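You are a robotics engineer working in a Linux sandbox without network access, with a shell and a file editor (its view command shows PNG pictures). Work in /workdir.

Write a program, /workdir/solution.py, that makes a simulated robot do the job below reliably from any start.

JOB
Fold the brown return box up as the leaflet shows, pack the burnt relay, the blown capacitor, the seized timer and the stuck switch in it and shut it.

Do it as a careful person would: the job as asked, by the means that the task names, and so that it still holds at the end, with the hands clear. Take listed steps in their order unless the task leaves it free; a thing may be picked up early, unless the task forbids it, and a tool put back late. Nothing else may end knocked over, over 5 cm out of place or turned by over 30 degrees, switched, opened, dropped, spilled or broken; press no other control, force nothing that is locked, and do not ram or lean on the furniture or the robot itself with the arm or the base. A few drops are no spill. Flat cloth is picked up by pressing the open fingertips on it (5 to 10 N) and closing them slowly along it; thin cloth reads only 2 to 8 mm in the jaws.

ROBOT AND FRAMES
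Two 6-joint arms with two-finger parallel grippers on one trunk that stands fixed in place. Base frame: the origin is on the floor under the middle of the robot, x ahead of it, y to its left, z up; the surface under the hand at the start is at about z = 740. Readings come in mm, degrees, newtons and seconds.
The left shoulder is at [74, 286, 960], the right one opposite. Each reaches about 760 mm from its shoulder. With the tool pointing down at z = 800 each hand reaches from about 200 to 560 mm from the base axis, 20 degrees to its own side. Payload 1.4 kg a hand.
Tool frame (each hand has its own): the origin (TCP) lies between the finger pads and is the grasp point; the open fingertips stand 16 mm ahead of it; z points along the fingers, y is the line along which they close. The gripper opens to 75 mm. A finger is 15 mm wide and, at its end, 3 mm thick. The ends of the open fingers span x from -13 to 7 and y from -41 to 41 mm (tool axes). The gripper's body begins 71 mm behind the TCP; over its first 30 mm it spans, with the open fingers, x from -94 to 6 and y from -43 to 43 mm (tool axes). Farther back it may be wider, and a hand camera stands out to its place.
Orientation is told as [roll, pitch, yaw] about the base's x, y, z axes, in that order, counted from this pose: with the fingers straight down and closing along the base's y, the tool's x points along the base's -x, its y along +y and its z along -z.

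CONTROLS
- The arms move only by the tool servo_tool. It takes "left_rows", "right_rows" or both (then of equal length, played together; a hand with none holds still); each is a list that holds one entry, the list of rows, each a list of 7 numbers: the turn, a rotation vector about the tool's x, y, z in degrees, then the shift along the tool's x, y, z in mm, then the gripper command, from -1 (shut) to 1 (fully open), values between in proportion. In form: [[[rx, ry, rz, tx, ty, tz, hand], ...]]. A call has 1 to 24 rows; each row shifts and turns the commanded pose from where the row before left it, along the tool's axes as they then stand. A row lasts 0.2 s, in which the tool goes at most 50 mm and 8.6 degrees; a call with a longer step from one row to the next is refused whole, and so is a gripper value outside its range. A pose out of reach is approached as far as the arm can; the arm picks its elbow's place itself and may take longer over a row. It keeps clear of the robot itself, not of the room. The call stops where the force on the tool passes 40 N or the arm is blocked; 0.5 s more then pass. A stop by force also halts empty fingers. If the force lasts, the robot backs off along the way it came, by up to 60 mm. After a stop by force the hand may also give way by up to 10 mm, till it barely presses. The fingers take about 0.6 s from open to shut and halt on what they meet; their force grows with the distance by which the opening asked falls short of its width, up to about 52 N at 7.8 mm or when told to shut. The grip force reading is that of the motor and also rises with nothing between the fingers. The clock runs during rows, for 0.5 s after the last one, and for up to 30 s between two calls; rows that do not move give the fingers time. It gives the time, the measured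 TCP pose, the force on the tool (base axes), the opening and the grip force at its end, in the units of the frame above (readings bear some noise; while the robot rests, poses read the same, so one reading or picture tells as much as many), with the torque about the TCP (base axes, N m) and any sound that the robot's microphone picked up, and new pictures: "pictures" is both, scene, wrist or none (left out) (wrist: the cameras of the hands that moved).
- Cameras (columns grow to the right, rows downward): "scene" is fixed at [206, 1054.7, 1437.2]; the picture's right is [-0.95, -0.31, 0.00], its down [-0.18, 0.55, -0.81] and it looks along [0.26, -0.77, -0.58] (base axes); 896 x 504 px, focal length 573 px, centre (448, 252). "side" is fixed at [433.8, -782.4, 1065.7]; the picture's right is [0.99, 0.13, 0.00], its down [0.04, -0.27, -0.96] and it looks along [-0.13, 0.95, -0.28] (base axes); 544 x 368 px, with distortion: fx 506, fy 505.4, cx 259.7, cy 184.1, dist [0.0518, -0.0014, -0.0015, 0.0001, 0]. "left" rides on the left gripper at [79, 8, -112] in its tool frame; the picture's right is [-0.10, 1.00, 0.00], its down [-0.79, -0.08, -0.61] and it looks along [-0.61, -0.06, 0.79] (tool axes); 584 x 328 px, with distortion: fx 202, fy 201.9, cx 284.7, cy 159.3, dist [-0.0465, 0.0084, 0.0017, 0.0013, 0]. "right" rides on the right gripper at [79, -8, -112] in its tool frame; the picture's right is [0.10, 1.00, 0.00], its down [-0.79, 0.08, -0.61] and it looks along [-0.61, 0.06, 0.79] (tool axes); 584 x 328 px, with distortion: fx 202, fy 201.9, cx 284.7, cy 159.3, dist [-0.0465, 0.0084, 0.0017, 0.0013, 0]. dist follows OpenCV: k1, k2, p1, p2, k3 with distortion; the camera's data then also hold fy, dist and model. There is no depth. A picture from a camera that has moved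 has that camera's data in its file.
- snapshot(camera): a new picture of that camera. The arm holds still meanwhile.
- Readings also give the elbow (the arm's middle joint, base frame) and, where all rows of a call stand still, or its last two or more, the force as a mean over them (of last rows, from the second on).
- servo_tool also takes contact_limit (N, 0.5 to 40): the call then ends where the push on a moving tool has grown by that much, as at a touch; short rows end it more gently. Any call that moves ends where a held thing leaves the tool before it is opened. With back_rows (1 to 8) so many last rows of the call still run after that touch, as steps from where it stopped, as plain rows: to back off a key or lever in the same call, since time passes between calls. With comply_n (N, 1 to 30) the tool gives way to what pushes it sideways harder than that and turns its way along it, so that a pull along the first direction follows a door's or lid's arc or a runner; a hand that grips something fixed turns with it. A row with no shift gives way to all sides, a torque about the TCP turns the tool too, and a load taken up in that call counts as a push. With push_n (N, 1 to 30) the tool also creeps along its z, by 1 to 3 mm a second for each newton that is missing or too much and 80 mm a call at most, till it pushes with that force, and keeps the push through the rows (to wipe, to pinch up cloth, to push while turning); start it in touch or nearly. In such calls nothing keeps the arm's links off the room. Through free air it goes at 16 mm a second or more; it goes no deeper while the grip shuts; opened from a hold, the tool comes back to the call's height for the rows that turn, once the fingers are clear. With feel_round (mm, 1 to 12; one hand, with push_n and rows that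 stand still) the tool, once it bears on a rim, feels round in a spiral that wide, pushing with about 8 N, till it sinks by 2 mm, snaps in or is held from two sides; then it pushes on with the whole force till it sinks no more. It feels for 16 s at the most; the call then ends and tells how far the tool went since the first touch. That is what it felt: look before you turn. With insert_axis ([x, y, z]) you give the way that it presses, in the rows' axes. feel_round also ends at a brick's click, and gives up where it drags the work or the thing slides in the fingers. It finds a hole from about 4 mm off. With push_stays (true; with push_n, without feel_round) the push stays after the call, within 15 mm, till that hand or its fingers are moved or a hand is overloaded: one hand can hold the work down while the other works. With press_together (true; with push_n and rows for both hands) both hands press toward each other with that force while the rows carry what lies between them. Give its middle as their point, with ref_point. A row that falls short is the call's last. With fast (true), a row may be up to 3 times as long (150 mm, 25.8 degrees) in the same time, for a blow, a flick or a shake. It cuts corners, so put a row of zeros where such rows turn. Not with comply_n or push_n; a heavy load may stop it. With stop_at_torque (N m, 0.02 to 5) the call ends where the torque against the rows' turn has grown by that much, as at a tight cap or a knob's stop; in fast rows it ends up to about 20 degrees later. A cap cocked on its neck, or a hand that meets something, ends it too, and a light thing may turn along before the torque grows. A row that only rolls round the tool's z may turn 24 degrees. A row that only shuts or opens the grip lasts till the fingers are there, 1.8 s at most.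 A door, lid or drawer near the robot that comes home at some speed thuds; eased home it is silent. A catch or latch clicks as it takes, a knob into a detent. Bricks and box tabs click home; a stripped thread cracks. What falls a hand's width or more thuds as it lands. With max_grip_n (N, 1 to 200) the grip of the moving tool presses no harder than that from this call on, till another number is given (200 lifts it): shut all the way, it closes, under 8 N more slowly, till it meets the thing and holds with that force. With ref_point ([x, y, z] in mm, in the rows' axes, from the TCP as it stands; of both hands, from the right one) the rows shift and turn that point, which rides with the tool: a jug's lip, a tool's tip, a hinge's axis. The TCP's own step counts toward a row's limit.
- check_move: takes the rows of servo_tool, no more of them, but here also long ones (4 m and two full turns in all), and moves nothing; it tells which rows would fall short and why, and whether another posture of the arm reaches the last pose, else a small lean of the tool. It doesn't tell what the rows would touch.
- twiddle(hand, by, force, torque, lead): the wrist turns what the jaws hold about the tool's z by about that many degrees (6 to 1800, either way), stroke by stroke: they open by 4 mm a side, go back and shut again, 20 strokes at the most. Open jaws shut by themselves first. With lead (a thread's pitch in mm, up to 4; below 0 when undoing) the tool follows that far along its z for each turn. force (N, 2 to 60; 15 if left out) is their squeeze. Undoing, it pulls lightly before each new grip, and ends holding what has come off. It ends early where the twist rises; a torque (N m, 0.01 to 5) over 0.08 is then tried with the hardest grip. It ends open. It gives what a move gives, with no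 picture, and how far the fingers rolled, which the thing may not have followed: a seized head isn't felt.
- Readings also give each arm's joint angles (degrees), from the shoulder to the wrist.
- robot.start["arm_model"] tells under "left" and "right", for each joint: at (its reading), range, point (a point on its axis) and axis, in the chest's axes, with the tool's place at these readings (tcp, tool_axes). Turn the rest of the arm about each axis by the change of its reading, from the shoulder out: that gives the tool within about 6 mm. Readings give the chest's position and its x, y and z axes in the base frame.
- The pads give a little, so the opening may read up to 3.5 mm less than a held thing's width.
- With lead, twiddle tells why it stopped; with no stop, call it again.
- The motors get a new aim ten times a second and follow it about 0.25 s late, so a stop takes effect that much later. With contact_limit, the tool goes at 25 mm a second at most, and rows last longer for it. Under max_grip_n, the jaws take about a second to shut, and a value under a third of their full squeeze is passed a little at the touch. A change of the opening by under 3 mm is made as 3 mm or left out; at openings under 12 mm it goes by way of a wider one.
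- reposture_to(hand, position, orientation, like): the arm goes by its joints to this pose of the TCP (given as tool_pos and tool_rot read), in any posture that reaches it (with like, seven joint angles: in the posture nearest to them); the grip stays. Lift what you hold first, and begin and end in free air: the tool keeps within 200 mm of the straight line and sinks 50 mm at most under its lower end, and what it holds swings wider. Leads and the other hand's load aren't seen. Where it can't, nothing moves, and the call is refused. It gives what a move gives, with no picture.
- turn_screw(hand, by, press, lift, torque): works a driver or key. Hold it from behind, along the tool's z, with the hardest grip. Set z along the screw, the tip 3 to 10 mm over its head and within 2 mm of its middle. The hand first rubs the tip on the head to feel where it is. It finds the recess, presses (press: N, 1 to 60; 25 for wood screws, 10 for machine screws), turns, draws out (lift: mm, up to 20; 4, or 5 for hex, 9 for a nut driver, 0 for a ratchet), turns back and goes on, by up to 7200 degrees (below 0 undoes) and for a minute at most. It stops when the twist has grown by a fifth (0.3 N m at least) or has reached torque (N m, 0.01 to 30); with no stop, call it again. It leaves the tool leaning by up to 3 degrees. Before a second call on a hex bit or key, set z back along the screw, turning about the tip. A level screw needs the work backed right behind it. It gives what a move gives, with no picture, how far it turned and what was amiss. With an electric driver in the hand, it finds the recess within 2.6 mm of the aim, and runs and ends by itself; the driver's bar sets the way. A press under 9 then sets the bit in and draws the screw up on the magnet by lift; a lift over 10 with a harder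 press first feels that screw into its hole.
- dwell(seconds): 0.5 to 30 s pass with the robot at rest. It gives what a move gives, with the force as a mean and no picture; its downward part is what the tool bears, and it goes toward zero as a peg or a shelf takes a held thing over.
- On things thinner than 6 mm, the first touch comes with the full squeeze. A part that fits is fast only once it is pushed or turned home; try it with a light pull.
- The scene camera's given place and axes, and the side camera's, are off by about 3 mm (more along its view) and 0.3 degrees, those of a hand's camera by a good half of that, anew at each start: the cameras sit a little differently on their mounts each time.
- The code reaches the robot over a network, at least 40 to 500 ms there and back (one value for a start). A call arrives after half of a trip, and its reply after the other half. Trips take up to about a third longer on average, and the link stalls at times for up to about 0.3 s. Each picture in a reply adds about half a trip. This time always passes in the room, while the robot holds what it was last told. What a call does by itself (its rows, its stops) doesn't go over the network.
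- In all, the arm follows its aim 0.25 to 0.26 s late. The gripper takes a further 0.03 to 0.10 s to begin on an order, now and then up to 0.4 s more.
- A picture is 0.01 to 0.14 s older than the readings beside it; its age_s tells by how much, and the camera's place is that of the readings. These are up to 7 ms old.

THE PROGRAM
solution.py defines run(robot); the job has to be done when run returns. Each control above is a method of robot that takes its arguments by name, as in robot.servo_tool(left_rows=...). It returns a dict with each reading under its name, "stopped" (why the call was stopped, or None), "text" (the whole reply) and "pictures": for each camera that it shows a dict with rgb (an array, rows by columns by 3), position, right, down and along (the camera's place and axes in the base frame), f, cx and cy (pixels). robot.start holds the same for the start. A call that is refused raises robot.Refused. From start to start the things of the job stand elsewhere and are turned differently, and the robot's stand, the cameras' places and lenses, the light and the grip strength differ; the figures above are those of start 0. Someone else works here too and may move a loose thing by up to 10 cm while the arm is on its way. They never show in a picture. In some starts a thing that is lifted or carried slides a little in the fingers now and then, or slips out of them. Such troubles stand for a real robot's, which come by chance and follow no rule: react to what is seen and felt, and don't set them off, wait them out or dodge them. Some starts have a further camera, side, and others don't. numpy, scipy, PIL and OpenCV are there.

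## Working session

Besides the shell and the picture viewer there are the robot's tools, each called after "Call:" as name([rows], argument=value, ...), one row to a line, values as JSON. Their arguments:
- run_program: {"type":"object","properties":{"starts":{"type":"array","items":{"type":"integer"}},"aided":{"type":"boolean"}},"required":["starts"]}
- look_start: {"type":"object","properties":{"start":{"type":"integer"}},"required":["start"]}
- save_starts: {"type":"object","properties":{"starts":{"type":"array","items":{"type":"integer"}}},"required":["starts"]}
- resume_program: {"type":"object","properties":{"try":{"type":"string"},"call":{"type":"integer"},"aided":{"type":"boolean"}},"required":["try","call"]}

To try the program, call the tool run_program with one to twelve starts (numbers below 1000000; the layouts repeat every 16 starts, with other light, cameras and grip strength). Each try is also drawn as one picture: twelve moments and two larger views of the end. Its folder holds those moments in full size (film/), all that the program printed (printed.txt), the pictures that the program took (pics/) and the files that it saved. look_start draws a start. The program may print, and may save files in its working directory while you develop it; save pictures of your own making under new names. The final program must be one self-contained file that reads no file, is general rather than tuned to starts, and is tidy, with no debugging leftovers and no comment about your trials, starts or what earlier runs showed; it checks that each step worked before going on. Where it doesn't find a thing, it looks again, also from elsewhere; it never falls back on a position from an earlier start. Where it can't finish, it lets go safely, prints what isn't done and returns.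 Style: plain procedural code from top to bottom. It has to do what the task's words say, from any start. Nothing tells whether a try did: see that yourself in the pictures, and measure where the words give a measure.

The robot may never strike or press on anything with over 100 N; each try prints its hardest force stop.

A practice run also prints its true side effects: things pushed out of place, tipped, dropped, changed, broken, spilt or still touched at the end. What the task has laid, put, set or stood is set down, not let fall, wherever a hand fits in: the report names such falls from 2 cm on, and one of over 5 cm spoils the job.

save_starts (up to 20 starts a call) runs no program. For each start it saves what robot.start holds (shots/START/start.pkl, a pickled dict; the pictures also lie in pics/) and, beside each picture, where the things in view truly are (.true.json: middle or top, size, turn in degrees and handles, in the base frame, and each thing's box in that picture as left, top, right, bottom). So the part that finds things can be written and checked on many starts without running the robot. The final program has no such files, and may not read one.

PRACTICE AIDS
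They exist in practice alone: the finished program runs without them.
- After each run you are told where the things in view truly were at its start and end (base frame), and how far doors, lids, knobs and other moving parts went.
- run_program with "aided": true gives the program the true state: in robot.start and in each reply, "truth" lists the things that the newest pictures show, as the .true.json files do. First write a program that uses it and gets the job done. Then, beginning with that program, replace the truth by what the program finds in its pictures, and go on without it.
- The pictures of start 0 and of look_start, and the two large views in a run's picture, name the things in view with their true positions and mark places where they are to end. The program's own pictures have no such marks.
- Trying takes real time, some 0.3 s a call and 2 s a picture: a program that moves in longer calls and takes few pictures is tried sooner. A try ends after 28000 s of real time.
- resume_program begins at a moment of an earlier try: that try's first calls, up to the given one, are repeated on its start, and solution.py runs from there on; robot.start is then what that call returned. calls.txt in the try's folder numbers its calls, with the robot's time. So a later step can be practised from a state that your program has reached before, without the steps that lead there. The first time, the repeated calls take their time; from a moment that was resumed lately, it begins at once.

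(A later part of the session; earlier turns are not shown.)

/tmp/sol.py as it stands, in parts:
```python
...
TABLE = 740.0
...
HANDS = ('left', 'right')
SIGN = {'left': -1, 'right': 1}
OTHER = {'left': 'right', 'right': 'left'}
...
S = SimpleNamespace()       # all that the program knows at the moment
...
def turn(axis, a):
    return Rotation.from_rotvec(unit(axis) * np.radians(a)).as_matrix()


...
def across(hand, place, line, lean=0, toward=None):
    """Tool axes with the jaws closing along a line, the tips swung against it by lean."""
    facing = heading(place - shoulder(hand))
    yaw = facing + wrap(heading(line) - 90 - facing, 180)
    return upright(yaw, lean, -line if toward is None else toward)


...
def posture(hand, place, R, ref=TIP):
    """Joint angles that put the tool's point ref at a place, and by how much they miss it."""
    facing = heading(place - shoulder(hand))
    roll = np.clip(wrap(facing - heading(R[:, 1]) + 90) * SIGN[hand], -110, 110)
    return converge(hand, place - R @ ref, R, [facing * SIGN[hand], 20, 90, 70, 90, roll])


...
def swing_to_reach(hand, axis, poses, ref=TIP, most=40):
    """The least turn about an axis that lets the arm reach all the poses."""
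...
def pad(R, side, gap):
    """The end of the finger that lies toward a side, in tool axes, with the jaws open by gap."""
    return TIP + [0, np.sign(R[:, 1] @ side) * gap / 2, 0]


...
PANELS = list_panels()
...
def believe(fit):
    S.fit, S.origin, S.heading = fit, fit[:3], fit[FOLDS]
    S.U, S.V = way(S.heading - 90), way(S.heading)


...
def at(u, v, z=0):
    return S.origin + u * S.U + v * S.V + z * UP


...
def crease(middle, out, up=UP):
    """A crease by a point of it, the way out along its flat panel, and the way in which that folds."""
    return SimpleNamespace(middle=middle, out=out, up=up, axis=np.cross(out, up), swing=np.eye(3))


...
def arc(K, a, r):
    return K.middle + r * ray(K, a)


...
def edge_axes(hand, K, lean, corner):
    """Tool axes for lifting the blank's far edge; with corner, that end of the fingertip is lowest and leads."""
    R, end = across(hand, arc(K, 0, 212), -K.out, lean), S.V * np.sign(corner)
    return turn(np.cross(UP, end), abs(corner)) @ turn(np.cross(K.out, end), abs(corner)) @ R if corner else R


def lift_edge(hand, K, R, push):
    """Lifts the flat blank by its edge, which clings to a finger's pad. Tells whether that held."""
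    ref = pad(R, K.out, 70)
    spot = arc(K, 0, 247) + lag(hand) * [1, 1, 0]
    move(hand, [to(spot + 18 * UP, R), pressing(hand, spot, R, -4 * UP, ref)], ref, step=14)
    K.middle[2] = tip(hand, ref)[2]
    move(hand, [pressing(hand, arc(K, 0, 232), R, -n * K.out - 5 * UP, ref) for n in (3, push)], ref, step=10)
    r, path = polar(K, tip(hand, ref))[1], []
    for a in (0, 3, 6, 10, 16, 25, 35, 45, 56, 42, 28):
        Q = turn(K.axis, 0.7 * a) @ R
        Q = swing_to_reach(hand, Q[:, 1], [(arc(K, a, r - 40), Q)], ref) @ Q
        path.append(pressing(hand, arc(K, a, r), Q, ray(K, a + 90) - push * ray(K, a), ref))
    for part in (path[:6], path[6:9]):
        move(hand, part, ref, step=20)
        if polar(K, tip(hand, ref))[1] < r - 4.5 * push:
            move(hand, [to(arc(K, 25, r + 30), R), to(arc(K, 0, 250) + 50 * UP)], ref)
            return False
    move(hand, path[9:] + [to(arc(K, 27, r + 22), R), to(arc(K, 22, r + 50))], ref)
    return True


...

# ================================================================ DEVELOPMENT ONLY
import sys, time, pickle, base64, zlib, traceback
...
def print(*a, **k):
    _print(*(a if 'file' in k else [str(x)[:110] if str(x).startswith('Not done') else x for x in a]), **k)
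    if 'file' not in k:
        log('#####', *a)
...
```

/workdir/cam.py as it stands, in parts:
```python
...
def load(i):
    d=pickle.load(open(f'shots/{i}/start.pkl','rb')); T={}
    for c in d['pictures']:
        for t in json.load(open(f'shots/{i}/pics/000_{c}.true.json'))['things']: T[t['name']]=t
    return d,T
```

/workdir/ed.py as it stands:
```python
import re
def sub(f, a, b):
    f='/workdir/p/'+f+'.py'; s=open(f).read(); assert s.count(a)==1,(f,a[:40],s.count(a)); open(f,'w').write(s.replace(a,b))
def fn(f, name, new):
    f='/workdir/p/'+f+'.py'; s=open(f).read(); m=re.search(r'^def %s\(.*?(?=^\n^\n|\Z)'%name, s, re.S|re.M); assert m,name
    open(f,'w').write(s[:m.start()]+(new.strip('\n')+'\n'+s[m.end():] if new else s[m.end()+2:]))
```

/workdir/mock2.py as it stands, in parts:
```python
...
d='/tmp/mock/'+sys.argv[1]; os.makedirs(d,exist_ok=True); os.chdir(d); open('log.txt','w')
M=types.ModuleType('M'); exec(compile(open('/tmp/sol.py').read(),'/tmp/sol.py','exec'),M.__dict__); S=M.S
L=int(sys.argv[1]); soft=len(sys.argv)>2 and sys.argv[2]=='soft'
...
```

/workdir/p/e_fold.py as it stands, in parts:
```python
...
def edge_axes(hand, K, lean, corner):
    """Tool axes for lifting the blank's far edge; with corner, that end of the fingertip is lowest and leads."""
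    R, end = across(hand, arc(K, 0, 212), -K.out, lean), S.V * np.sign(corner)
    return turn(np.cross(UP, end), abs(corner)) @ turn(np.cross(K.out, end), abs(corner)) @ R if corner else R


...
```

```bash
cd /workdir && cat p/b_see.py p/c_look.py
```

```text
# ---------------------------------------------------------------- the blank

def block(u0, u1, v0, v1):
    return [(u0, v0), (u1, v0), (u1, v1), (u0, v1)]


def list_panels():
    """Name, parent, a point of the crease, the way out from it and the outline, all as it lies flat."""
    panels = [('floor', None, (0, 0), (0, 1), block(-91.5, 91.5, -81.5, 81.5)),
              ('front wall', 'floor', (0, -81.7), (0, -1), block(-92.5, 92.5, -130.8, -81.7)),
              ('wall top', 'front wall', (0, -130.8), (0, -1), block(-88, 88, -137.4, -130.8)),
              ('inner wall', 'wall top', (0, -137.4), (0, -1), block(-86.5, 86.5, -183.5, -137.4)),
              ('back wall', 'floor', (0, 81.5), (0, 1), block(-90, 90, 81.5, 130.4)),
              ('lid', 'back wall', (0, 130.4), (0, 1), block(-86.7, 86.7, 130.4, 283.7)),
              ('flap', 'lid', (0, 283.7), (0, 1), [(-82, 283.7), (82, 283.7), (70, 324), (-70, 324)])]
    for side, s in SIGN.items():
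        for name, parent, (u, v), (du, dv), outline in (
                ('side', 'floor', (91.5, 0), (1, 0), block(91.5, 140.5, -78.3, 78.3)),
                ('front ear', side + ' side', (0, -78.3), (0, -1), [(95.5, -137), (129, -137), (138.5, -119),
                                                                    (138.5, -78.3), (95.5, -78.3)]),
                ('back ear', side + ' side', (0, 78.3), (0, 1), [(94.5, 78.3), (139, 78.3), (139, 115),
                                                                 (128, 134), (94.5, 134)]),
                ('wing', 'lid', (86.7, 0), (1, 0), [(86.7, 136), (104, 145), (118, 161), (128.5, 182),
                                                    (128.5, 260), (86.7, 276)])):
            panels.append((side + ' ' + name, parent, (s * u, v), (s * du, dv),
                           [(s * a, b) for a, b in outline[::s]]))
    return panels


def list_edges():
    """Points along all outlines with their panel and direction, and each outline as half planes."""
    owner, points, along, fences = [], [], [], np.zeros((len(PANELS), 8, 3))
    for k, panel in enumerate(PANELS):
        corners = np.c_[panel[4], np.zeros(len(panel[4]))]
        for j, (a, b) in enumerate(zip(corners, np.roll(corners, -1, 0))):
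            n = max(1, round(np.linalg.norm(b - a) / 7))
            out = np.cross(unit(b - a), UP)
            fences[k, j] = out[0], out[1], -out @ a
            owner += [k] * n
            points += [a + (b - a) * (i + 0.5) / n for i in range(n)]
            along += [unit(b - a)] * n
    return np.array(owner), np.array(points), np.array(along), fences


def line_of(name):
    """A panel and all that it hangs on."""
    return [] if name is None else [name] + line_of(PANELS[NAMES.index(name)][1])


PANELS = list_panels()
NAMES = [panel[0] for panel in PANELS]
OWNER, EDGE, EDGE_WAY, FENCES = list_edges()
HANGS_ON = np.array([[other in line_of(name) for other in NAMES] for name in NAMES])
CREASE = np.array([(*panel[2], 0) for panel in PANELS], float)
AXIS = np.cross([(*panel[3], 0) for panel in PANELS], UP)
FOLDS = 6       # a fit's figures: x, y, z of the box, the camera's turn, the box's heading, the folds


def panel_frames(fit, pivot):
    """Turn and shift that take each panel from the flat blank to where a camera sees it."""
    turns = Rotation.from_rotvec(AXIS * np.radians(fit[FOLDS:])[:, None]).as_matrix()
    error = Rotation.from_rotvec(np.radians(fit[3:6])).as_matrix()
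    R, t = [error @ turn(UP, fit[FOLDS] - 90)], [pivot + error @ (fit[:3] + 1.5 * UP - pivot)]
    for k in range(1, len(PANELS)):
        j = NAMES.index(PANELS[k][1])
        R.append(R[j] @ turns[k])
        t.append(t[j] + R[j] @ (CREASE[k] - turns[k] @ CREASE[k]))
    return np.array(R), np.array(t)


def first_hits(R, t, eye, rays):
    """The nearest panel on each ray (-1 for none) and how far off it is."""
    start = np.einsum('kji,kj->ki', R, eye - t)
    local = np.einsum('kji,nj->kni', R, rays)
    far = -start[:, None, 2] / (local[..., 2] + 1e-9)
    points = start[:, None] + far[..., None] * local
    points[..., 2] = 1
    far[((points @ FENCES.transpose(0, 2, 1)).max(2) > 0.4) | (far < 0)] = 1e6
    return np.where(far.min(0) < 1e6, far.argmin(0), -1), far.min(0)


# ---------------------------------------------------------------- pictures

def project(view, points):
    """Column and row of points; far outside the picture for those that the camera cannot see."""
    d = np.asarray(points, float) - view.position
    z = d @ view.along
    x, y = d @ view.right / np.maximum(z, 1), d @ view.down / np.maximum(z, 1)
    r2 = np.minimum(x * x + y * y, 6)
    k1, k2, p1, p2, k3 = view.dist
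    g = 1 + r2 * (k1 + r2 * (k2 + r2 * k3))
    x, y = x * g + 2 * p1 * x * y + p2 * (r2 + 2 * x * x), y * g + p1 * (r2 + 2 * y * y) + 2 * p2 * x * y
    pixels = np.stack([view.f * x + view.cx - 0.5, view.fy * y + view.cy - 0.5], -1)
    return np.where((z > 1)[..., None], np.clip(pixels, -9000, 9000), -9000).astype(np.float32)


def sample(view, image, points):
    """The image's values at a grid of points; 0 outside it."""
    return cv2.remap(image, project(view, points), None, cv2.INTER_LINEAR)


def robot_hulls(hand, margin):
    """Convex clouds of points that cover a hand and its arm."""
    p, R = read_pose(hand)
    _, _, at, _ = arm_pose(hand, joints(hand))
    half = opening(hand) / 2
    hulls = [[(x, s * (half + y), z) for x, z, thick in ((7, 17, 3), (-7, 17, 3), (9, -72, 26), (-82, -72, 26))
              for y in (0, thick)] for s in (-1, 1)]
    hulls.append([(x, y, z) for x in (-96, 4) for y in (-52, 52) for z in (-65, -101)])
    hulls = [p + np.array(hull, float) @ R.T for hull in hulls]
    balls = unit([(x, y, z) for x in (-1, 0, 1) for y in (-1, 0, 1) for z in (-1, 0, 1) if x or y or z])
    hulls = [(hull[:, None] + margin * balls).reshape(-1, 3) for hull in hulls]
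    if margin > 3:
        neck, eye = p + R @ [-44, 0, -115], p + R @ [85, 0, -122]
        for a, b, radius in ((neck, at[4], 42), (neck, eye, 16), (eye, eye, 26), (at[3], at[3], 55),
                             (at[3], at[2], 45), (at[2], at[1], 50), (at[1], at[0], 60)):
            hulls.append(np.vstack([a + (radius + margin) * balls, b + (radius + margin) * balls]))
    return hulls


def table_grid(x0, x1, y0, y1, step, height=0):
    x, y = np.meshgrid(np.arange(x0, x1, step), np.arange(y0, y1, step), indexing='ij')
    return np.stack([x, y, np.full(x.shape, TABLE + height)], -1)


def make_view(camera, picture):
    """A picture with its camera's data, and maps of what is free of the robot and what is card."""
    view = SimpleNamespace(camera=camera, **{'fy': picture['f'], 'dist': np.zeros(5), **picture})
    view.pivot = tip(camera) if camera in HANDS else np.array(view.position, float)
    view.free = np.ones(view.rgb.shape[:2], np.float32)
    for hand in HANDS:
        for hull in robot_hulls(hand, 2 if hand == camera else 8):
            hull = hull[(hull - view.position) @ view.along > 25]
            if len(hull) > 2:
                cv2.fillConvexPoly(view.free, cv2.convexHull(project(view, hull).astype(np.int32)), 0)
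    rgb = cv2.GaussianBlur(view.rgb.astype(np.float32), (0, 0), 0.7)
    grid = table_grid(300, 720, -450, 300, 6)
    seen = sample(view, rgb, grid)[sample(view, view.free, grid) > 0.99]
    seen = seen if len(seen) > 200 else rgb.reshape(-1, 3)
    warmth = (seen[:, 0] - seen[:, 2]) / (seen[:, 0] + seen[:, 2] + 12)
    grey = seen[warmth < max(0.1, np.percentile(warmth, 10))]
    white = np.median(grey[grey.sum(1) >= np.median(grey.sum(1))], 0)
    view.colour = rgb / white
    red, blue = view.colour[..., 0], view.colour[..., 2]
    view.card = np.clip(((red - blue) / (red + blue + 0.08) - 0.03) / 0.12, 0, 1)
    view.light = np.log(view.colour.mean(2) + 0.08)
    return view


def take_view(camera):
    return make_view(camera, S.robot.snapshot(camera=camera)['pictures'][camera])


# ---------------------------------------------------------------- fitting the box to a picture

def visible_edges(view, fit):
    """The outline points that a view should show. Their normals are a pixel long and point off the card."""
    R, t = panel_frames(fit, view.pivot)
    points = np.einsum('nij,nj->ni', R[OWNER], EDGE) + t[OWNER]
    keep = np.flatnonzero(sample(view, view.free, points[None])[0] > 0.99)
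    far = np.linalg.norm(points[keep] - view.position, axis=1)
    keep = keep[first_hits(R, t, view.position, unit(points[keep] - view.position))[1] > far - 6]
    points, owner = points[keep], OWNER[keep]
    rays = unit(points - view.position)
    pixel = ((points - view.position) @ view.along / view.f)[:, None]
    along = np.einsum('nij,nj->ni', R[owner], EDGE_WAY[keep])
    normal = unit(np.cross(along, rays) + 1e-9)
    a, b = (first_hits(R, t, view.position, unit(points + s * normal * (2.5 * pixel + 2) - view.position))[0]
            for s in (-1, 1))
    faces = [R[k, :, 2] * np.sign((R[k, :, 2] * rays).sum(1))[:, None] for k in (a, b)]
    rim = (a < 0) != (b < 0)
    ridge = (a >= 0) & (b >= 0) & ((faces[0] * faces[1]).sum(1) < 0.75)
    normal[a < 0] *= -1
    points = points + normal * (1.5 * rim * np.abs((R[owner, :, 2] * normal).sum(1)))[:, None]
    use = rim | ridge
    return SimpleNamespace(points=points[use], normal=(normal * pixel)[use], along=(along * pixel)[use],
                           owner=owner[use], rim=rim[use], R=R, t=t)


def edge_strength(view, edges, reach):
    """How much each place along each normal, up to reach pixels either way, looks like its edge."""
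    steps = np.arange(-reach - 2, reach + 3)[:, None]
    line = edges.points[:, None] + steps * edges.normal[:, None]
    maps = np.dstack([view.card, view.light, view.free])
    card, light, free = np.moveaxis(
        sum(sample(view, maps, line + s * edges.along[:, None]) for s in (-1.5, 0, 1.5)) / 3, 2, 0)
    rim = (card[:, :-4] + card[:, 1:-3] - card[:, 3:-1] - card[:, 4:]) / 2
    ridge = np.tanh(3.5 * np.abs(light[:, 1:-3] - light[:, 3:-1])) * np.minimum(card[:, :-4], card[:, 4:])
    strength = np.where(edges.rim[:, None], np.maximum(rim, 0), 0.8 * ridge)
    return strength * (np.minimum(free[:, :-4], free[:, 4:]) > 0.99)


def edge_slopes(view, fit, edges):
    """By how many pixels each edge point moves along its normal for each of the fit's figures."""
    normal = edges.normal / (edges.normal ** 2).sum(1)[:, None]
    axes = np.einsum('kij,kj->ki', edges.R, np.vstack([UP, AXIS[1:]]))
    pivots = np.einsum('kij,kj->ki', edges.R, CREASE) + edges.t
    folds = (np.cross(edges.points[:, None] - pivots, normal[:, None]) * axes).sum(2) * HANGS_ON[edges.owner]
    return np.hstack([normal, np.radians(np.cross(edges.points - view.pivot, normal)), np.radians(folds)])


def refine(view, start, guess, doubt, narrowing=(1, 0.7, 0.45, 0.3, 0.2, 0.1, 0.05, 0.02)):
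    """Moves a fit from start till the model's edges lie on the picture's, held back by guess and doubt."""
    fit = start
    for k in narrowing:
        edges = visible_edges(view, fit)
        if len(edges.rim) < 8:
            break
        J = edge_slopes(view, fit, edges)
        width = np.clip(1.3 * k * np.linalg.norm(J * doubt, axis=1), 1.5, 16)
        reach = int(2 * width.max()) + 1
        steps = np.arange(-reach, reach + 1)
        strength = edge_strength(view, edges, reach)
        liked = strength * np.exp(-0.5 * (steps / width[:, None]) ** 2)
        near = strength ** 3 * (np.abs(steps - steps[liked.argmax(1)][:, None]) <= 2)
        offset = near @ steps / (near.sum(1) + 1e-9)
        trust = np.clip(2 * near.max(1) ** (1 / 3) - 0.4, 0, 1) * (liked.max(1) > 0.05)
        trust *= np.where(edges.rim, 1, 0.5) / (2 + width ** 2 / 4)
        change = np.zeros(len(fit))
        for scale in (1.5, 0.8, 0.5):
            weight = trust / (1 + ((offset - J @ change) / (scale * width + 0.4)) ** 2) ** 2
            A = J.T @ (weight[:, None] * J) + np.diag(doubt ** -2.0)
            change = np.linalg.solve(A, J.T @ (weight * offset) + (guess - fit) / doubt ** 2)
        fit = fit + change
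    return fit


def support(view, fit):
    """How well a picture bears a fit out: in all, as a length of rim, and as a share of the rim in view."""
    edges = visible_edges(view, fit)
    if edges.rim.sum() < 8:
        return 0, 0, 0
    good = np.clip(edge_strength(view, edges, 1).max(1) / 0.5, 0, 1)
    rays = edges.points - view.position
    gaps = np.linalg.norm(np.cross(rays[:, None], unit(rays)), axis=2)
    weight = 1 / np.maximum(1 - gaps / 7, 0).sum(1)
    rim = weight * edges.rim
    return weight @ np.where(edges.rim, good - 0.4, 0.6 * (good - 0.15)), rim @ good, rim @ good / rim.sum()


def merit(view, fit):
    return support(view, fit)[0]


def believable(view, fit):
    _, length, share = support(view, fit)
    return length > 12 and share > 0.65


def search(view, fit, spin, far):
    """Fits, within spin and far of the one given, whose shadows on the table cover most card and least else."""
    cell, half = 5, 76
    x, y = fit[:2] - far - cell * half
    size = 2 * (far + cell * half) + 1
    evidence = sample(view, (2 * view.card - 1) * view.free, table_grid(x, x + size, y, y + size, cell))
    found = []
    for change in np.arange(-spin, spin + 1, 5):
        trial = fit.copy()
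        trial[FOLDS] += change
        shape = np.zeros((2 * half + 1, 2 * half + 1), np.uint8)
        for panel, R, t in zip(PANELS, *panel_frames(trial, view.pivot)):
            rays = np.array(panel[4], float) @ R[:, :2].T + t - view.position
            shadow = view.position + rays * ((TABLE - view.position[2]) / np.minimum(rays[:, 2:], -20))
            cv2.fillConvexPoly(shape, np.round((shadow - fit[:3])[:, 1::-1] / cell + half).astype(np.int32), 1)
        pattern = 2.0 * shape - cv2.dilate(shape, np.ones((9, 9)))
        _, score, _, (j, i) = cv2.minMaxLoc(cv2.matchTemplate(evidence, pattern.astype(np.float32), cv2.TM_CCORR))
        trial[:2] += np.array([i, j]) * cell - far
        found.append((score, trial))
    return [trial for _, trial in sorted(found, key=lambda item: -item[0])[:5]]


def fit_view(view, shift=8, spin=1.5, unsure=()):
    """The best fit of the box near where it is believed to be; unsure gives folds with their ranges."""
    guess = S.fit.copy()
    guess[2:6] = TABLE + S.offset[view.camera][2], 0, 0, S.twist.get(view.camera, 0)
    tilt = (2, 3, 3, 2) if view.camera in HANDS else (1, 0.01, 0.01, 0.01)
    doubt = np.r_[shift, shift, tilt, spin, np.where(S.creased[1:], 3, 0.3)]
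    loose = doubt.copy()
    ranges = [(FOLDS + NAMES.index(name), low, high) for name, low, high in unsure]
    for k, low, high in ranges:
        loose[k] = min(8, (high - low) / 4)

    def worth(fit):
        return merit(view, fit) - 0.5 * (((fit - guess) / doubt)[:FOLDS + 1] ** 2).sum() - 0.04 * np.abs(fit - guess).sum()

    def folded(fit, k, a):
        return np.r_[fit[:k], a, fit[k + 1:]]

    fit = refine(view, guess, guess, loose)
    if support(view, fit)[2] < 0.88:
        fits = [refine(view, guess + np.pad(1.5 * shift * way(a)[:2], (0, len(guess) - 2)), guess, loose)
                for a in range(45, 360, 90)]
        fits += [refine(view, folded(guess, k, a), folded(guess, k, a), loose)
                 for k, low, high in ranges[:1] for a in np.arange(low + 8, high, 20)]
        fit = max([fit] + fits, key=worth)
    for k, low, high in ranges:
        fit = max([folded(fit, k, a) for a in (fit[k], *np.arange(low, high + 1, 4))], key=worth)
        guess[k], doubt[k] = fit[k], 5
    return refine(view, fit, guess, doubt, (0.2, 0.1, 0.05)) if unsure else fit


def believe(fit):
    S.fit, S.origin, S.heading = fit, fit[:3], fit[FOLDS]
    S.U, S.V = way(S.heading - 90), way(S.heading)


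def go_by(camera):
    """Shifts the believed place of the box to where a camera has it: each camera and its hand are a little off."""
    believe(np.r_[S.fit[:2] + S.offset[camera][:2] - S.offset[S.camera][:2], TABLE + S.offset[camera][2], S.fit[3:]])
    S.camera = camera


def locate(view, spin=30, far=130):
    """Looks for the box farther afield in one view, if need be with the last folds otherwise. Tells whether it is there."""
    go_by(view.camera)
    before = S.fit
    trials = search(view, np.r_[S.fit[:3], 0, 0, 0, S.fit[FOLDS:]], spin, far)
    for unsure in ([], [(name, -60 * ('ear' in name), 112) for name in S.changed])[:1 + bool(S.changed)]:
        fits = []
        for S.fit in trials:
            fits.append(fit_view(view, 10, 4, unsure))
        fit = max(fits, key=lambda f: merit(view, f))
        if believable(view, fit):
            believe(fit)
            return True
    believe(before)
    return False


def look(camera, shift=8, spin=1.5, unsure=()):
    """Takes a picture and finds the box as that camera has it; a box far from its place stops the step."""
    view = take_view(camera)
    share = (0.5 if camera in S.compared else 1) * (camera != S.camera)
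    shift = shift if camera in S.compared else 16
    go_by(camera)
    before = S.origin
    fit = fit_view(view, shift, spin, unsure)
    if not believable(view, fit):
        if not locate(take_view('scene')):
            find_again()
            raise Trouble('the box was lost from sight')
        go_by(camera)
        fit = fit_view(view, 14, 2, unsure)
    if believable(view, fit):
        believe(fit)
    if apart(S.origin, [before]) > 25 + 2 * shift:
        raise Trouble('the box has been moved')
    S.offset[camera] += (S.origin - before) * [share, share, 0]
    S.twist[camera] += 0.5 * (S.fit[5] - S.twist[camera])
    S.compared.add(camera)
    return view


def find_again():
    """Looks for the box from above with each camera in turn."""
    for hand in HANDS:
        unpin(hand)
        rest(hand)
    spin = 90 if S.creased.any() else 180
    if locate(take_view('scene'), spin, 200):
        return
    for k, hand in product(range(3), HANDS[::-1]):
        go(hand, *lookout(hand, k), clear=200)
        if locate(take_view(hand), spin, 200):
            return
        rest(hand)
    raise Trouble('the box is not to be seen')


def lookout(hand, k=0):
    """A place, axes and opening from which a hand's camera sees much of the table."""
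    x, y, lean = ((300, 150, 15), (410, 130, -5), (310, 340, 5))[k]
    return np.array([x, -y * SIGN[hand], TABLE + 210]), upright(0, lean, (-1, 0, 0)), 75


def at(u, v, z=0):
    return S.origin + u * S.U + v * S.V + z * UP


def in_box(point):
    return np.array([S.U, S.V, UP]) @ (point - S.origin)


def fold(name):
    return S.fit[FOLDS + NAMES.index(name)]


def expect(name, angle):
    S.fit[FOLDS + NAMES.index(name)] = angle
    S.creased[NAMES.index(name)] = True
    S.changed = [other for other in NAMES if other == name or other in S.changed]


def on_panel(name, u, v, lift=0, folds=()):
    """Where a point of the flat blank is now, or would be with some folds at other angles."""
    fit = np.r_[S.fit[:3], 0, 0, 0, S.fit[FOLDS:]]
    for other, angle in dict(folds).items():
        fit[FOLDS + NAMES.index(other)] = angle
    R, t = panel_frames(fit, S.origin)
    return R[NAMES.index(name)] @ [u, v, lift] + t[NAMES.index(name)]


# ---------------------------------------------------------------- finding the parts

PARTS = {'burnt relay': (40, 32, (5, 8)),       # length, width, and the middle as told from the red label
         'blown capacitor': (47, 33, (0, 7)),
         'seized timer': (54, 44, (11, 11)),
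         'stuck switch': (42, 26, (0, 0))}
PART_TOP = 20.5


def righted(view, error):
    """The view with its camera turned back by the error found for it."""
    T = Rotation.from_rotvec(np.radians(error)).as_matrix().T
    return SimpleNamespace(**{**vars(view), 'position': view.pivot + T @ (view.position - view.pivot),
                              'right': T @ view.right, 'down': T @ view.down, 'along': T @ view.along})


def redness(colour):
    red, green, blue = np.moveaxis(colour, -1, 0)
    return (red - green - np.maximum(green - blue, 0)) / (red + green + 0.15)


def red_marks(view, x0, x1, y0, y1, height=PART_TOP):
    """Middle, direction, length and breadth of each red patch at the height of a part's top."""
    grid = table_grid(x0, x1, y0, y1, 1, height)
    red = cv2.GaussianBlur(sample(view, redness(view.colour) * view.free, grid), (0, 0), 1.5)
    cores = red > np.maximum(0.055, 0.5 * cv2.dilate(red, np.ones((25, 25))))
    count, labels, stats, _ = cv2.connectedComponentsWithStats(cores.astype(np.uint8))
    marks = []
    for k in range(1, count):
        if 45 < stats[k, 4] < 750:
            points = grid[labels == k]
            spreads, axes = np.linalg.eigh(np.cov(points[:, :2].T))
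            marks.append((points.mean(0), heading(axes[:, 1]), *np.sqrt(12 * np.abs(spreads[::-1]))))
    return marks


def patch(view, image, middle, yaw, xs, ys):
    x, y = np.meshgrid(xs, ys, indexing='ij')
    return sample(view, image, middle + x[..., None] * way(yaw) + y[..., None] * way(yaw + 90))


def outline_merit(view, middle, yaw, length, width):
    """How well a top of that size, lying there, is marked out by edges and free of them inside."""
    logs = np.log(patch(view, view.colour, middle, yaw, np.arange(-34, 35), np.arange(-34, 35)) + 0.08)
    a, b, total = round(length / 2), round(width / 2), 0
    for image, a, b in ((logs, a, b), (logs.transpose(1, 0, 2), b, a)):
        steps = np.tanh(5 * np.abs(image[3:] - image[:-3]).max(2))[:, 37 - b:32 + b]
        lines = np.percentile(steps, 30, axis=1)
        total += lines[31 - a:35 - a].max() + lines[31 + a:35 + a].max() - lines[37 - a:29 + a].mean()
    return total / 4


def parts_near(view, place, far=130, height=PART_TOP):
    """The parts that a close view shows round a place: name, middle and direction of each."""
    parts = []
    for label, yaw, length, breadth in red_marks(view, place[0] - far, place[0] + far,
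                                                 place[1] - far, place[1] + far, height):
        if not (17 < length < 38 and length > 1.5 * breadth):
            continue
        red, _, blue = np.median(patch(view, view.colour, label, yaw, np.arange(-16, 17), [-9, 9]), (0, 1))
        options = []
        for name, (long, wide, (dx, dy)) in PARTS.items():
            for a in yaw + np.array([0, -5, 5, 180, 175, 185]):
                middle = label + dx * way(a) + dy * way(a + 90)
                dot = redness(patch(view, view.colour, label, a, np.arange(23, 28), np.arange(18, 23))).mean() > 0.1
                sign = {'seized timer': 2 * dot - 1, 'stuck switch': 2 * (blue - red > 0.15 * (blue + red)) - 1}
                options.append((outline_merit(view, middle, a, long, wide) + 0.6 * sign.get(name, 0), name, middle, a))
        score, name, middle, a = max(options, key=lambda option: option[0])
        if score > 0.25:
            parts.append(SimpleNamespace(name=name, place=middle * [1, 1, 0] + TABLE * UP, yaw=a, size=PARTS[name][:2]))
    if height == PART_TOP and apart(place, [part.place for part in parts]) > 35:
        parts += lumps_near(view, place, parts)
    return sorted(parts, key=lambda part: apart(place, [part.place]))


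def lumps_near(view, place, parts):
    """Other things of a part's size, found by their sharp edges: after a fall a part may hide its label."""
    plain = view.free * (view.card < 0.7)
    for part in parts:
        corners = [part.place + turn(UP, part.yaw) @ (np.array([part.size[0] / 2 + 3, part.size[1] / 2 + 3, PART_TOP]) * corner)
                   for corner in product((-1, 1), (-1, 1), (0, 1))]
        cv2.fillConvexPoly(plain, cv2.convexHull(project(view, corners).astype(np.int32)), 0)
    grid = table_grid(max(place[0] - 110, 225), place[0] + 120, max(place[1] - 110, -375), place[1] + 120, 1, 13)
    light = sample(view, view.light, grid)
    (dx, dy), soft = (np.gradient(cv2.GaussianBlur(light, (0, 0), blur)) for blur in (1.2, 4))
    edges = (np.hypot(dx, dy) - 1.2 * np.hypot(*soft) > 0.018) & (cv2.erode(sample(view, plain, grid), np.ones((7, 7))) > 0.99)
    count, labels = cv2.connectedComponents(cv2.dilate(edges.astype(np.uint8), np.ones((11, 11))))
    lumps = []
    for own in (edges & (labels == k) for k in range(1, count)):
        yaw = np.angle(((dx + 1j * dy)[own] ** 4).sum(), deg=True) / 4
        axes = np.array([way(yaw), way(yaw + 90)])
        low, high = np.percentile(grid[own] @ axes.T, [1, 99], axis=0)
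        middle, size = (low + high) / 2 @ axes + TABLE * UP, high - low
        if own.sum() > 280 and 20 < min(size) and max(size) < 85 and apart(middle, [part.place for part in parts]) > 38:
            lumps.append(SimpleNamespace(name='fallen part', place=middle, yaw=yaw + 90 * (size[1] > size[0]), size=(54, 47)))
    return lumps


def spot_parts(views, right_end):
    """Rough places of the parts in distant views."""
    spots = []
    for view in views:
        for middle, _, length, _ in red_marks(view, 130, 780, right_end, 240):
            ring = patch(view, view.colour, middle, 0, [-45, 0, 45], [-45, 0, 45]).reshape(-1, 3)
            plain = (np.ptp(ring, axis=1) < 0.2 * ring.max(1)) & (ring.min(1) > 0.2)
            if length < 40 and plain.sum() >= 3 and on_free_ground(middle):
                spots.append((np.linalg.norm(middle - view.position) / view.f, middle - PART_TOP * UP))
    places = []
    for _, place in sorted(spots, key=lambda spot: spot[0]):
        if all(np.linalg.norm(place - other) > 42 for other in places):
            places.append(place)
    return places


def upright_view(view):
    """A hand camera's view, set right by the box if that is in it."""
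    fit = fit_view(view, 14, 0.5)
    return righted(view, fit[3:6]) if believable(view, fit) else view


def on_free_ground(points):
    """Whether points keep out of the far left of the table, where the leaflet stands, or within the blank's first place."""
    return (points[..., None, :2] <= S.bounds).all(-1).any(-1)
```

```bash
cd /workdir && cat mock2.py | head -80; python3 build.py extra=x_lift.py out=/tmp/sol.py; cat > /tmp/t.py <<'E'
import sys
src=open('/tmp/sol.py').read().split('# ================================================================ DEV')[0]
exec(src)
believe(np.r_[400,-10,TABLE,np.zeros(3+len(PANELS))])
for side in HANDS:
    s,hand=SIGN[side],OTHER[side]
    K=crease(at(91.5*s,0),-s*S.U)
    for lean in (-5,0,5,10,16,22,28):
        row=''
        for corner in (-14,-7,0,7,14):
            R=edge_axes(hand,K,lean,corner); ref=pad(R,K.out,70)
            qs=[posture(hand,arc(K,a,r),turn(K.axis,0.7*a)@R,ref) for a,r in ((0,247),(0,232),(0,200),(10,200),(25,195))]
            row+=' | '+' '.join('%3.0f%s'%(q[3],'*' if m>0.5 else ' ') for q,m in qs)
        print(hand,lean,row)
E
cd /tmp && python3 t.py
```

```text
import sys, os, json, pickle, types, time, numpy as np
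from scipy.spatial.transform import Rotation as Rot
d='/tmp/mock/'+sys.argv[1]; os.makedirs(d,exist_ok=True); os.chdir(d); open('log.txt','w')
M=types.ModuleType('M'); exec(compile(open('/tmp/sol.py').read(),'/tmp/sol.py','exec'),M.__dict__); S=M.S
L=int(sys.argv[1]); soft=len(sys.argv)>2 and sys.argv[2]=='soft'
if not soft: M.STIFFNESS=M.STIFFNESS*1000
st=pickle.load(open(f'/workdir/shots/{L}/start.pkl','rb'))
things={}
import glob
for f in glob.glob(f'/workdir/shots/{L}/pics/*.true.json'):
    for t in json.load(open(f))['things']: things[t['name']]=t
box=things['brown return box']; BOX=np.array([*box['centre'][:2],box['yaw']+90.])
parts={n:[np.array([*things[n]['centre'][:2],740.]),things[n]['yaw']] for n in M.PARTS if n in things}
for a in sys.argv[3:]:
    k,x,y,w=a.split(','); parts[list(parts)[int(k)]]=[np.array([float(x),float(y),740.]),float(w)]
class Refused(Exception): pass
class Mock:
    Refused=Refused
    def __init__(s):
        s._n=0; s.t=0; S.reply=st; s.q={h:M.joints(h) for h in M.HANDS}; s.P={h:M.read_pose(h) for h in M.HANDS}; s.g={h:75 for h in M.HANDS}; s.start=st; s.held=None; s.pics=0; s.w={}
    def reply(s,text='time_s'):
        r={'time_s':round(s.t,1),'stopped':None,'text':text,'pictures':{}}
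        for h in M.HANDS:
            p,R=s.P[h]; r[h+'_tool_pos']=p; r[h+'_tool_rot']=Rot.from_matrix(R@M.DOWN.T).as_euler('xyz',degrees=True); r[h+'_force']=[0,0,0]; r[h+'_opening']=max(s.g[h],s.w.get(h,0))
            r[h+'_joint angles']=np.insert(s.q[h],2,0)
        return r
    def dwell(s,seconds): s.t+=seconds; return s.reply()
    def snapshot(s,camera): s._n+=1; s.t+=0.5; s.pics+=1; return s.reply()
    def servo_tool(s,**a):
        import traceback; names=[f.name for f in traceback.extract_stack()]; s._n+=1
        for h in M.HANDS:
            bad=[]
            for row in a.get(h+'_rows',[[]])[0]:
                assert np.linalg.norm(row[:3])<8.6 and np.linalg.norm(row[3:6])<50, (row,names)
                p,R=s.P[h]; s.P[h]=(p+R@np.array(row[3:6]),R@Rot.from_rotvec(np.radians(row[:3])).as_matrix()); s.g[h]=(row[6]+1)*37.5
                q,e=M.converge(h,*s.P[h],s.q[h]); s.q[h]=q
                x,_,z=(s.P[h][0]+M.BULK@s.P[h][1].T).T
                if e>1 or q[2]<33 or np.any((x<138)&(z<915)): bad.append((round(e),q.round(),s.P[h][0].round()))
                if s.held and s.held[0]==h: parts[s.held[1]]=[(s.P[h][0]+s.P[h][1]@M.GRASP)*[1,1,0]+[0,0,740],M.heading(s.P[h][1][:,1])+s.held[2]]
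            if bad: print('   MOCK',s._n,names[-7:-2],h,len(bad),max(bad,key=lambda b:b[0]))
            if h+'_rows' in a:
                if 'grip' in names:
                    s.w[h]=30 if 'take_part' in names else 9 if 'fold_front' in names and 'rock' not in names and 'slide' not in names else 2.2
                    if 'take_part' in names:
                        n=min(parts,key=lambda n:np.linalg.norm(parts[n][0]-s.P[h][0])); s.held=(h,n,parts[n][1]-M.heading(s.P[h][1][:,1]))
                if 'draw_into_reach' in names and 'go' not in names and 'rest' not in names:
                    n=sys._getframe(4).f_locals['part'].name; parts[n][0]=(s.P[h][0]+s.P[h][1]@M.TIP)*[1,1,0]+[0,0,740]; print('drawn',n,parts[n][0])
                if 'release' in names: s.w[h]=0; s.held=None
        s.t+=0.8+0.2*len(a.get('left_rows',a.get('right_rows'))[0]); return s.reply('click, click' if 'seat_tabs' in names else 'time_s')
R=Mock()
def take_view(c): S.robot.snapshot(camera=c); return None
M.take_view=take_view; M.make_view=lambda *a:None; M.upright_view=lambda v:v; M.righted=lambda v,e:v
def look(c,*a,**k): take_view(c)
M.look=look
first=[1]
def locate(view,*a):
    f=S.fit.copy()
    if first: f[[0,1,6]]=BOX; first.pop()
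    M.believe(f); return True
M.locate=locate
M.spot_parts=lambda v,e:[p[0].copy() for p in parts.values()]
M.parts_near=lambda v,place,far=130,h=0:sorted([types.SimpleNamespace(name=n,place=p[0].copy(),yaw=p[1],size=M.PARTS[n][:2]) for n,p in parts.items() if np.abs(p[0]-place)[:2].max()<far],key=lambda p:np.linalg.norm(p.place-place))
print('layout',L,BOX,len(parts))
M.run(R); print('time',R.t,'calls',R._n,'pics',R.pics, 'pushes',open('log.txt').read().count('PUSH'))
1957 lines
right -5  |  16   17   19   31   52  |  27   28   30   42   62  |  39   39   41   53   73  |  50   51   53   64   86  |  61   62   65   76   88*
right 0  |  21   22   25   37   58  |  31   32   35   47   68  |  41   43   45   57   79  |  52   53   56   67   88* |  62   63   66   78   88*
right 5  |  26   28   31   43   66  |  36   37   40   52   75  |  45   46   49   61   86  |  54   55   59   71   88* |  63   65   68   81   88*
right 10  |  32   33   37   50   73  |  40   42   46   58   83  |  48   50   54   67   88* |  56   58   62   75   88* |  64   66   71   84   87*
right 16  |  39   41   45   58   84  |  46   48   53   66   88* |  53   55   60   73   88* |  60   62   67   81   88* |  66   68   74   88*  85*
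right 22  |  46   49   54   68   88* |  52   55   61   75   88* |  58   61   67   81   88* |  64   66   73   88*  86* |  69   71   78   88*  85*
right 28  |  54   57   63   78   88* |  60   62   69   85   87* |  64   67   75   88*  85* |  68   71   79   88*  85* |  71   75   83   88*  84*
left -5  |  17   18   21   33   55  |  28   29   32   44   66  |  40   40   43   55   77  |  51   52   54   66   88* |  62   64   67   79   88*
left 0  |  23   24   27   40   62  |  33   34   37   49   72  |  43   44   47   59   84  |  53   54   58   70   88* |  64   65   69   82   86*
left 5  |  28   30   33   46   70  |  37   39   43   55   80  |  47   48   52   65   88* |  56   57   61   74   88* |  65   67   72   86   85*
left 10  |  34   36   40   53   78  |  42   44   48   62   88* |  50   52   57   70   88* |  59   61   65   80   87* |  67   69   75   88*  84*
left 16  |  41   44   48   62   88* |  49   51   56   70   88* |  56   58   64   78   87* |  63   65   71   87   85* |  69   72   79   88*  84*
left 22  |  49   52   58   72   88* |  56   58   65   80   87* |  62   64   71   88*  85* |  67   70   78   88*  84* |  72   75   85   88*  83*
left 28  |  58   61   68   85   88* |  63   67   75   88*  84* |  68   72   81   88*  84* |  72   76   87   88*  83* |  76   80   88*  87*  83*
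```

```bash
cd /workdir && ls runs | tail -8; ./lg 056_start149 124 160 all | cut -c1-200 | head -60
```

```text
052_start104
053_start104
054_start104
055_start104
056_start130
056_start131
056_start140
056_start149
124 s:  box(396,-22,742,3) | LOCATE scene True  box(397,-24,741,3) 
===== 2 bend the left side after call 124
125 go_both L(-117,22,49) e(-1,2,1) F(0,1,1) R(120,1,63) e(0,1,3) F(0,1,1) o70
126 l:  box(396,-22,742,3) |   box(393,-27,741,3) 0.96
127 pin L(-116,20,5) e(33,28,59) F(-3,0,23)
128 r:  box(396,-23,741,3) |   box(400,-16,739,3) 0.86
129 lift_edge R(121,-1,10) e(-4,3,9) F(-1,1,6) o70
130 lift_edge R(101,1,11) e(22,1,3) F(6,0,4) o71
131 lift_edge R(44,5,97) e(1,0,2) F(1,-4,0) o70
132 lift_edge R(107,1,118) e(-1,1,0) F(0,2,0) o70
133 bend_side R(124,2,62) e(-1,2,3) F(0,-1,1) o70
134 lift_edge R(124,-2,9) e(-2,3,8) F(-1,1,5) o70
135 lift_edge R(101,-1,11) e(22,0,3) F(5,-1,4) o71
136 lift_edge R(42,5,97) e(-1,-1,2) F(2,-4,0) o70
137 lift_edge R(107,0,117) e(0,0,-1) F(-1,4,0) o70
138 bend_side R(124,1,63) e(-1,1,3) F(0,0,1) o70
139 lift_edge R(123,-2,9) e(-2,2,8) F(1,1,7) o70
140 lift_edge R(101,0,11) e(22,0,3) F(6,-2,4) o71
141 lift_edge R(44,4,95) e(1,-1,1) F(3,-4,0) o70
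142 lift_edge R(106,1,118) e(-1,0,0) F(0,5,0) o70
143 bend_side R(124,2,64) e(-1,1,5) F(0,0,1) o70
144 lift_edge R(124,-2,9) e(-1,3,9) F(0,0,7) o70
145 lift_edge R(101,0,11) e(22,1,3) F(5,-1,4) o71
146 lift_edge R(43,4,98) e(0,-2,3) F(1,-1,0) o70
147 lift_edge R(107,0,116) e(0,-1,-2) F(-1,4,0) o70
148 bend_side R(123,2,64) e(-2,1,5) F(-1,2,0) o70
149 lift_edge R(124,-3,9) e(-2,2,8) F(-1,-1,6) o70
150 lift_edge R(101,-1,11) e(22,0,3) F(6,2,4) o71
151 lift_edge R(43,5,97) e(0,-1,2) F(3,-4,0) o70
152 lift_edge R(106,0,116) e(-1,0,-2) F(0,1,-1) o70
153 bend_side R(124,0,62) e(-1,0,2) F(-1,0,1) o70
154 lift_edge R(124,-1,9) e(-1,2,8) F(1,0,8) o70
155 lift_edge R(102,0,11) e(22,0,3) F(5,1,4) o71
156 lift_edge R(43,5,98) e(0,0,3) F(0,3,0) o70
157 lift_edge R(106,0,118) e(-1,0,0) F(0,3,0) o70
158 bend_side R(125,1,62) e(0,1,3) F(0,0,0) o70
159 unpin L(-106,12,102) e(-1,-1,-3) F(0,-3,0)
160 l:  box(396,-23,742,3) |   box(395,-24,744,2) 0.92
##### Trouble when trying to bend the left side: the left side did not bend.
```

```bash
cd /workdir && grep -n "def bend_side" -A8 p_bak_2350/e_fold.py | head -14; python3 - <<'E'
from ed import *
sub('e_fold',"across(hand, arc(K, 0, 212), -K.out, lean), S.V","across(hand, arc(K, 0, 212), K.out, lean), S.V")
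E
python3 build.py extra=x_lift.py out=/tmp/sol.py; python3 /tmp/t.py; for L in 8 1; do python3 mock2.py $L 2>&1 | tail -8 | cut -c1-250; done
```

```text
179:def bend_side(side):
180-    """Gives a side wall its first bend: one hand holds it down, the other tilts the rest of the blank up."""
181-    s, hand, name = SIGN[side], OTHER[side], side + ' side'
182-    bring(FLAT_STATION)
183-    inward = -s * S.U
184-    R = across(hand, at(-120 * s, 0), inward, 16)
185-    pin(side, *poise(side, 116 * s, 20, inward, (at(-120 * s, 0, 60), R, 70), 35, 45), 20, 3 * inward)
186-    look(hand)
187-    K = crease(at(91.5 * s, 0), -s * S.U)
1957 lines
right -5  |  26   28   31   43   66  |  36   37   40   52   75  |  45   46   49   61   86  |  54   55   59   71   88* |  63   65   68   81   88*
right 0  |  21   22   25   37   58  |  31   32   35   47   68  |  41   43   45   57   79  |  52   53   56   67   88* |  62   63   66   78   88*
right 5  |  16   17   19   31   52  |  27   28   30   42   62  |  39   39   41   53   73  |  50   51   53   64   86  |  61   62   65   76   88*
right 10  |  11   12   14   26   46  |  24   24   26   37   57  |  36   36   38   49   68  |  48   49   50   60   81  |  61   61   63   73   88*
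right 16  |   6    6    7   19   39  |  20   20   20   32   51  |  33   33   34   44   63  |  47   47   47   57   75  |  61   61   62   71   88*
right 22  |   1    1    1   13   32  |  16   16   15   27   45  |  31   30   30   40   57  |  46   45   45   54   71  |  61   61   61   69   87 
right 28  |  -4   -5   -6    7   26  |  13   12   11   22   39  |  29   28   27   36   53  |  45   44   43   51   67  |  62   61   60   67   83 
left -5  |  28   30   33   46   70  |  37   39   43   55   80  |  47   48   52   65   88* |  56   57   61   74   88* |  65   67   72   86   85*
left 0  |  23   24   27   40   62  |  33   34   37   49   72  |  43   44   47   59   84  |  53   54   58   70   88* |  64   65   69   82   86*
left 5  |  17   18   21   33   55  |  28   29   32   44   66  |  40   40   43   55   77  |  51   52   54   66   88* |  62   64   67   79   88*
left 10  |  12   13   15   27   48  |  24   25   27   39   59  |  36   37   39   50   71  |  49   49   51   62   85  |  62   62   65   76   88*
left 16  |   6    7    8   21   41  |  20   20   21   33   53  |  33   33   34   45   65  |  47   47   48   58   78  |  61   61   63   73   88*
left 22  |   1    1    1   14   34  |  16   15   15   27   46  |  30   30   30   41   59  |  45   45   45   55   73  |  61   61   61   70   88*
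left 28  |  -5   -5   -6    8   27  |  12   11   10   22   41  |  28   27   26   37   54  |  44   43   42   52   68  |  61   60   60   68   85 
layout 8 [312.  97.  -4.] 4
Trouble when trying to bend the left side: the right hand cannot reach its work.
Trouble when trying to bend the left side: the right hand cannot reach its work.
Not done: bend the left side, bend the right side, raise the left side, raise the right side, fold in the righ
0:0/0s 1:0/97s 2:49/120s FAILED  real 3
time 229.19999999999985 calls 126 pics 16 pushes 1
drawn seized timer [ 698. -195.  740.]
drawn seized timer [ 591.7 -166.5  740. ]
drawn seized timer [ 591.7 -166.5  740. ]
Trouble when trying to bend the right side: the left hand cannot reach its work.
Trouble when trying to bend the right side: the left hand cannot reach its work.
Not done: bend the right side, raise the left side, raise the right side, fold in the right front ear, fold in
0:0/0s 1:0/203s 2:102/106s 3:169/32s FAILED  real 9
time 352.7000000000001 calls 190 pics 35 pushes 8
```

```bash
cd /workdir && cat > /tmp/t2.py <<'E'
src=open('/tmp/sol.py').read().split('# ================================================================ DEV')[0]
exec(src)
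for pose in ((400,-10,0),(420,-30,8),(380,15,-8)):
  believe(np.r_[pose[:2],TABLE,0,0,0,pose[2],np.zeros(len(PANELS)-1)])
  for side in HANDS:
    s,hand=SIGN[side],OTHER[side]
    K=crease(at(91.5*s,0),-s*S.U)
    for lean,corner in ((5,7),(5,-7),(16,0),(-3,0),(10,7),(10,-7)):
        R=edge_axes(hand,K,lean,corner); ref=pad(R,K.out,70); row=''
        for a in (0,10,25,35,45,56):
            Q=turn(K.axis,0.7*a)@R
            try: T=swing_to_reach(hand,Q[:,1],[(arc(K,a,228-40),Q)],ref,most=70); row+='%4.0f'%np.degrees(Rotation.from_matrix(T).magnitude())
            except Trouble: row+='   X'
        print(pose,hand,lean,corner,row)
E
python3 /tmp/t2.py
```

```text
(400, -10, 0) right 5 7    0   0   5  15  25  40
(400, -10, 0) right 5 -7    0   0   0   0  15  30
(400, -10, 0) right 16 0    0   0   0   0  10  25
(400, -10, 0) right -3 0    0   0   0  15  25  40
(400, -10, 0) right 10 7    0   0   0  10  20  35
(400, -10, 0) right 10 -7    0   0   0   0  10  25
(400, -10, 0) left 5 7    0   0   5  15  30  45
(400, -10, 0) left 5 -7    0   0   0   5  20  35
(400, -10, 0) left 16 0    0   0   0   0  15  30
(400, -10, 0) left -3 0    0   0   5  20  30  45
(400, -10, 0) left 10 7    0   0   5  15  25  40
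(400, -10, 0) left 10 -7    0   0   0   0  15  30
(420, -30, 8) right 5 7    0   0   5  10  20  30
(420, -30, 8) right 5 -7    0   0   0   0  10  20
(420, -30, 8) right 16 0    0   0   0   0  10  20
(420, -30, 8) right -3 0    0   0   0  10  20  30
(420, -30, 8) right 10 7    0   0   5  10  20  30
(420, -30, 8) right 10 -7    0   0   0   0   5  15
(420, -30, 8) left 5 7    0   0  15  30  45  60
(420, -30, 8) left 5 -7    0   0   0  15  35  55
(420, -30, 8) left 16 0    0   0   0  10  30  50
(420, -30, 8) left -3 0    0   0  15  30  45  60
(420, -30, 8) left 10 7    0   0  10  25  40  55
(420, -30, 8) left 10 -7    0   0   0  10  30  50
(380, 15, -8) right 5 7    0   0   5  15  35  50
(380, 15, -8) right 5 -7    0   0   0   5  25  50
(380, 15, -8) right 16 0    0   0   0   0  15  35
(380, 15, -8) right -3 0    0   0   5  20  40  60
(380, 15, -8) right 10 7    0   0   0  10  30  45
(380, 15, -8) right 10 -7    0   0   0   0  15  40
(380, 15, -8) left 5 7    0   0   0  10  20  30
(380, 15, -8) left 5 -7    0   0   0   0   5  20
(380, 15, -8) left 16 0    0   0   0   0   5  20
(380, 15, -8) left -3 0    0   0   0  10  20  30
(380, 15, -8) left 10 7    0   0   0   5  15  30
(380, 15, -8) left 10 -7    0   0   0   0   0  15
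```

```bash
cd /workdir && python3 - <<'E'
from ed import *
sub('e_fold',"[(arc(K, a, r - 40), Q)], ref) @ Q","[(arc(K, a, r - 40), Q)], ref, 70) @ Q")
E
python3 build.py extra=x_lift.py out=/tmp/sol.py; for L in 8 5; do python3 mock2.py $L 2>&1 | tail -8 | cut -c1-250; done; python3 - <<'E'
import json,glob
for L in range(16):
    T={}
    for f in glob.glob(f'/workdir/shots/{L}/pics/*.true.json'):
        for t in json.load(open(f))['things']: T[t['name']]=t
    b=T['brown return box']
    print(L,[round(x) for x in b['centre'][:2]],round(b['yaw']+90),[[round(x) for x in t['centre'][:2]] for n,t in T.items() if n.split()[0] in('burnt','blown','seized','stuck')])
E
```

```text
1957 lines
layout 8 [312.  97.  -4.] 4
The box is folded, packed and shut.
0:0/0s 1:0/97s 2:49/106s 3:116/19s 4:127/23s 5:143/24s 6:159/28s 7:174/27s 8:189/27s 9:204/27s 10:219/84s 11:265/12s 12:273/37s 13:294/21s 14:308/38s 15:328/20s 16:338/83s 17:389/36s  real 6
time 719.8000000000013 calls 409 pics 80 pushes 1
layout 5 [414. 271. 143.] 4
The box is folded, packed and shut.
0:0/0s 1:0/227s 2:112/106s 3:179/19s 4:190/23s 5:206/23s 6:222/28s 7:237/28s 8:252/27s 9:267/27s 10:282/83s 11:328/12s 12:336/37s 13:357/21s 14:371/38s 15:391/20s 16:401/83s 17:452/36s  real 12
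time 848.6000000000023 calls 472 pics 98 pushes 10
0 [341, 112] 4 [[310, -73], [442, -248], [530, -114], [207, -96]]
1 [501, 103] 93 [[472, -161], [412, -331], [698, -195], [430, -251]]
2 [365, 168] -3 [[273, -108], [329, -195], [500, -142], [399, -243]]
3 [396, 269] 18 [[429, -23], [494, -51], [365, -216], [517, 78]]
4 [395, 129] 0 [[224, -179], [380, -103], [334, -288], [219, -88]]
5 [414, 271] 143 [[537, -138], [316, -166], [339, 56], [296, -6]]
6 [305, 264] -19 [[305, -261], [446, -33], [455, -112], [277, -183]]
7 [387, 219] 87 [[337, -135], [487, -4], [271, 2], [182, 100]]
8 [312, 97] -4 [[457, -112], [372, -146], [378, -219], [259, -134]]
9 [347, 311] -7 [[203, 123], [440, -155], [348, 54], [312, -46]]
10 [404, 145] 14 [[551, -207], [293, -161], [460, -104], [608, -135]]
11 [338, 290] -18 [[219, 42], [472, -237], [278, -219], [384, 47]]
12 [482, 32] -72 [[267, -26], [252, -307], [395, -328], [311, -240]]
13 [308, 142] -7 [[357, -78], [322, -308], [426, -158], [455, -299]]
14 [396, 243] 9 [[622, 31], [410, 16], [524, 38], [453, -51]]
15 [451, 243] 13 [[502, -34], [693, 48], [594, -156], [411, -137]]
```

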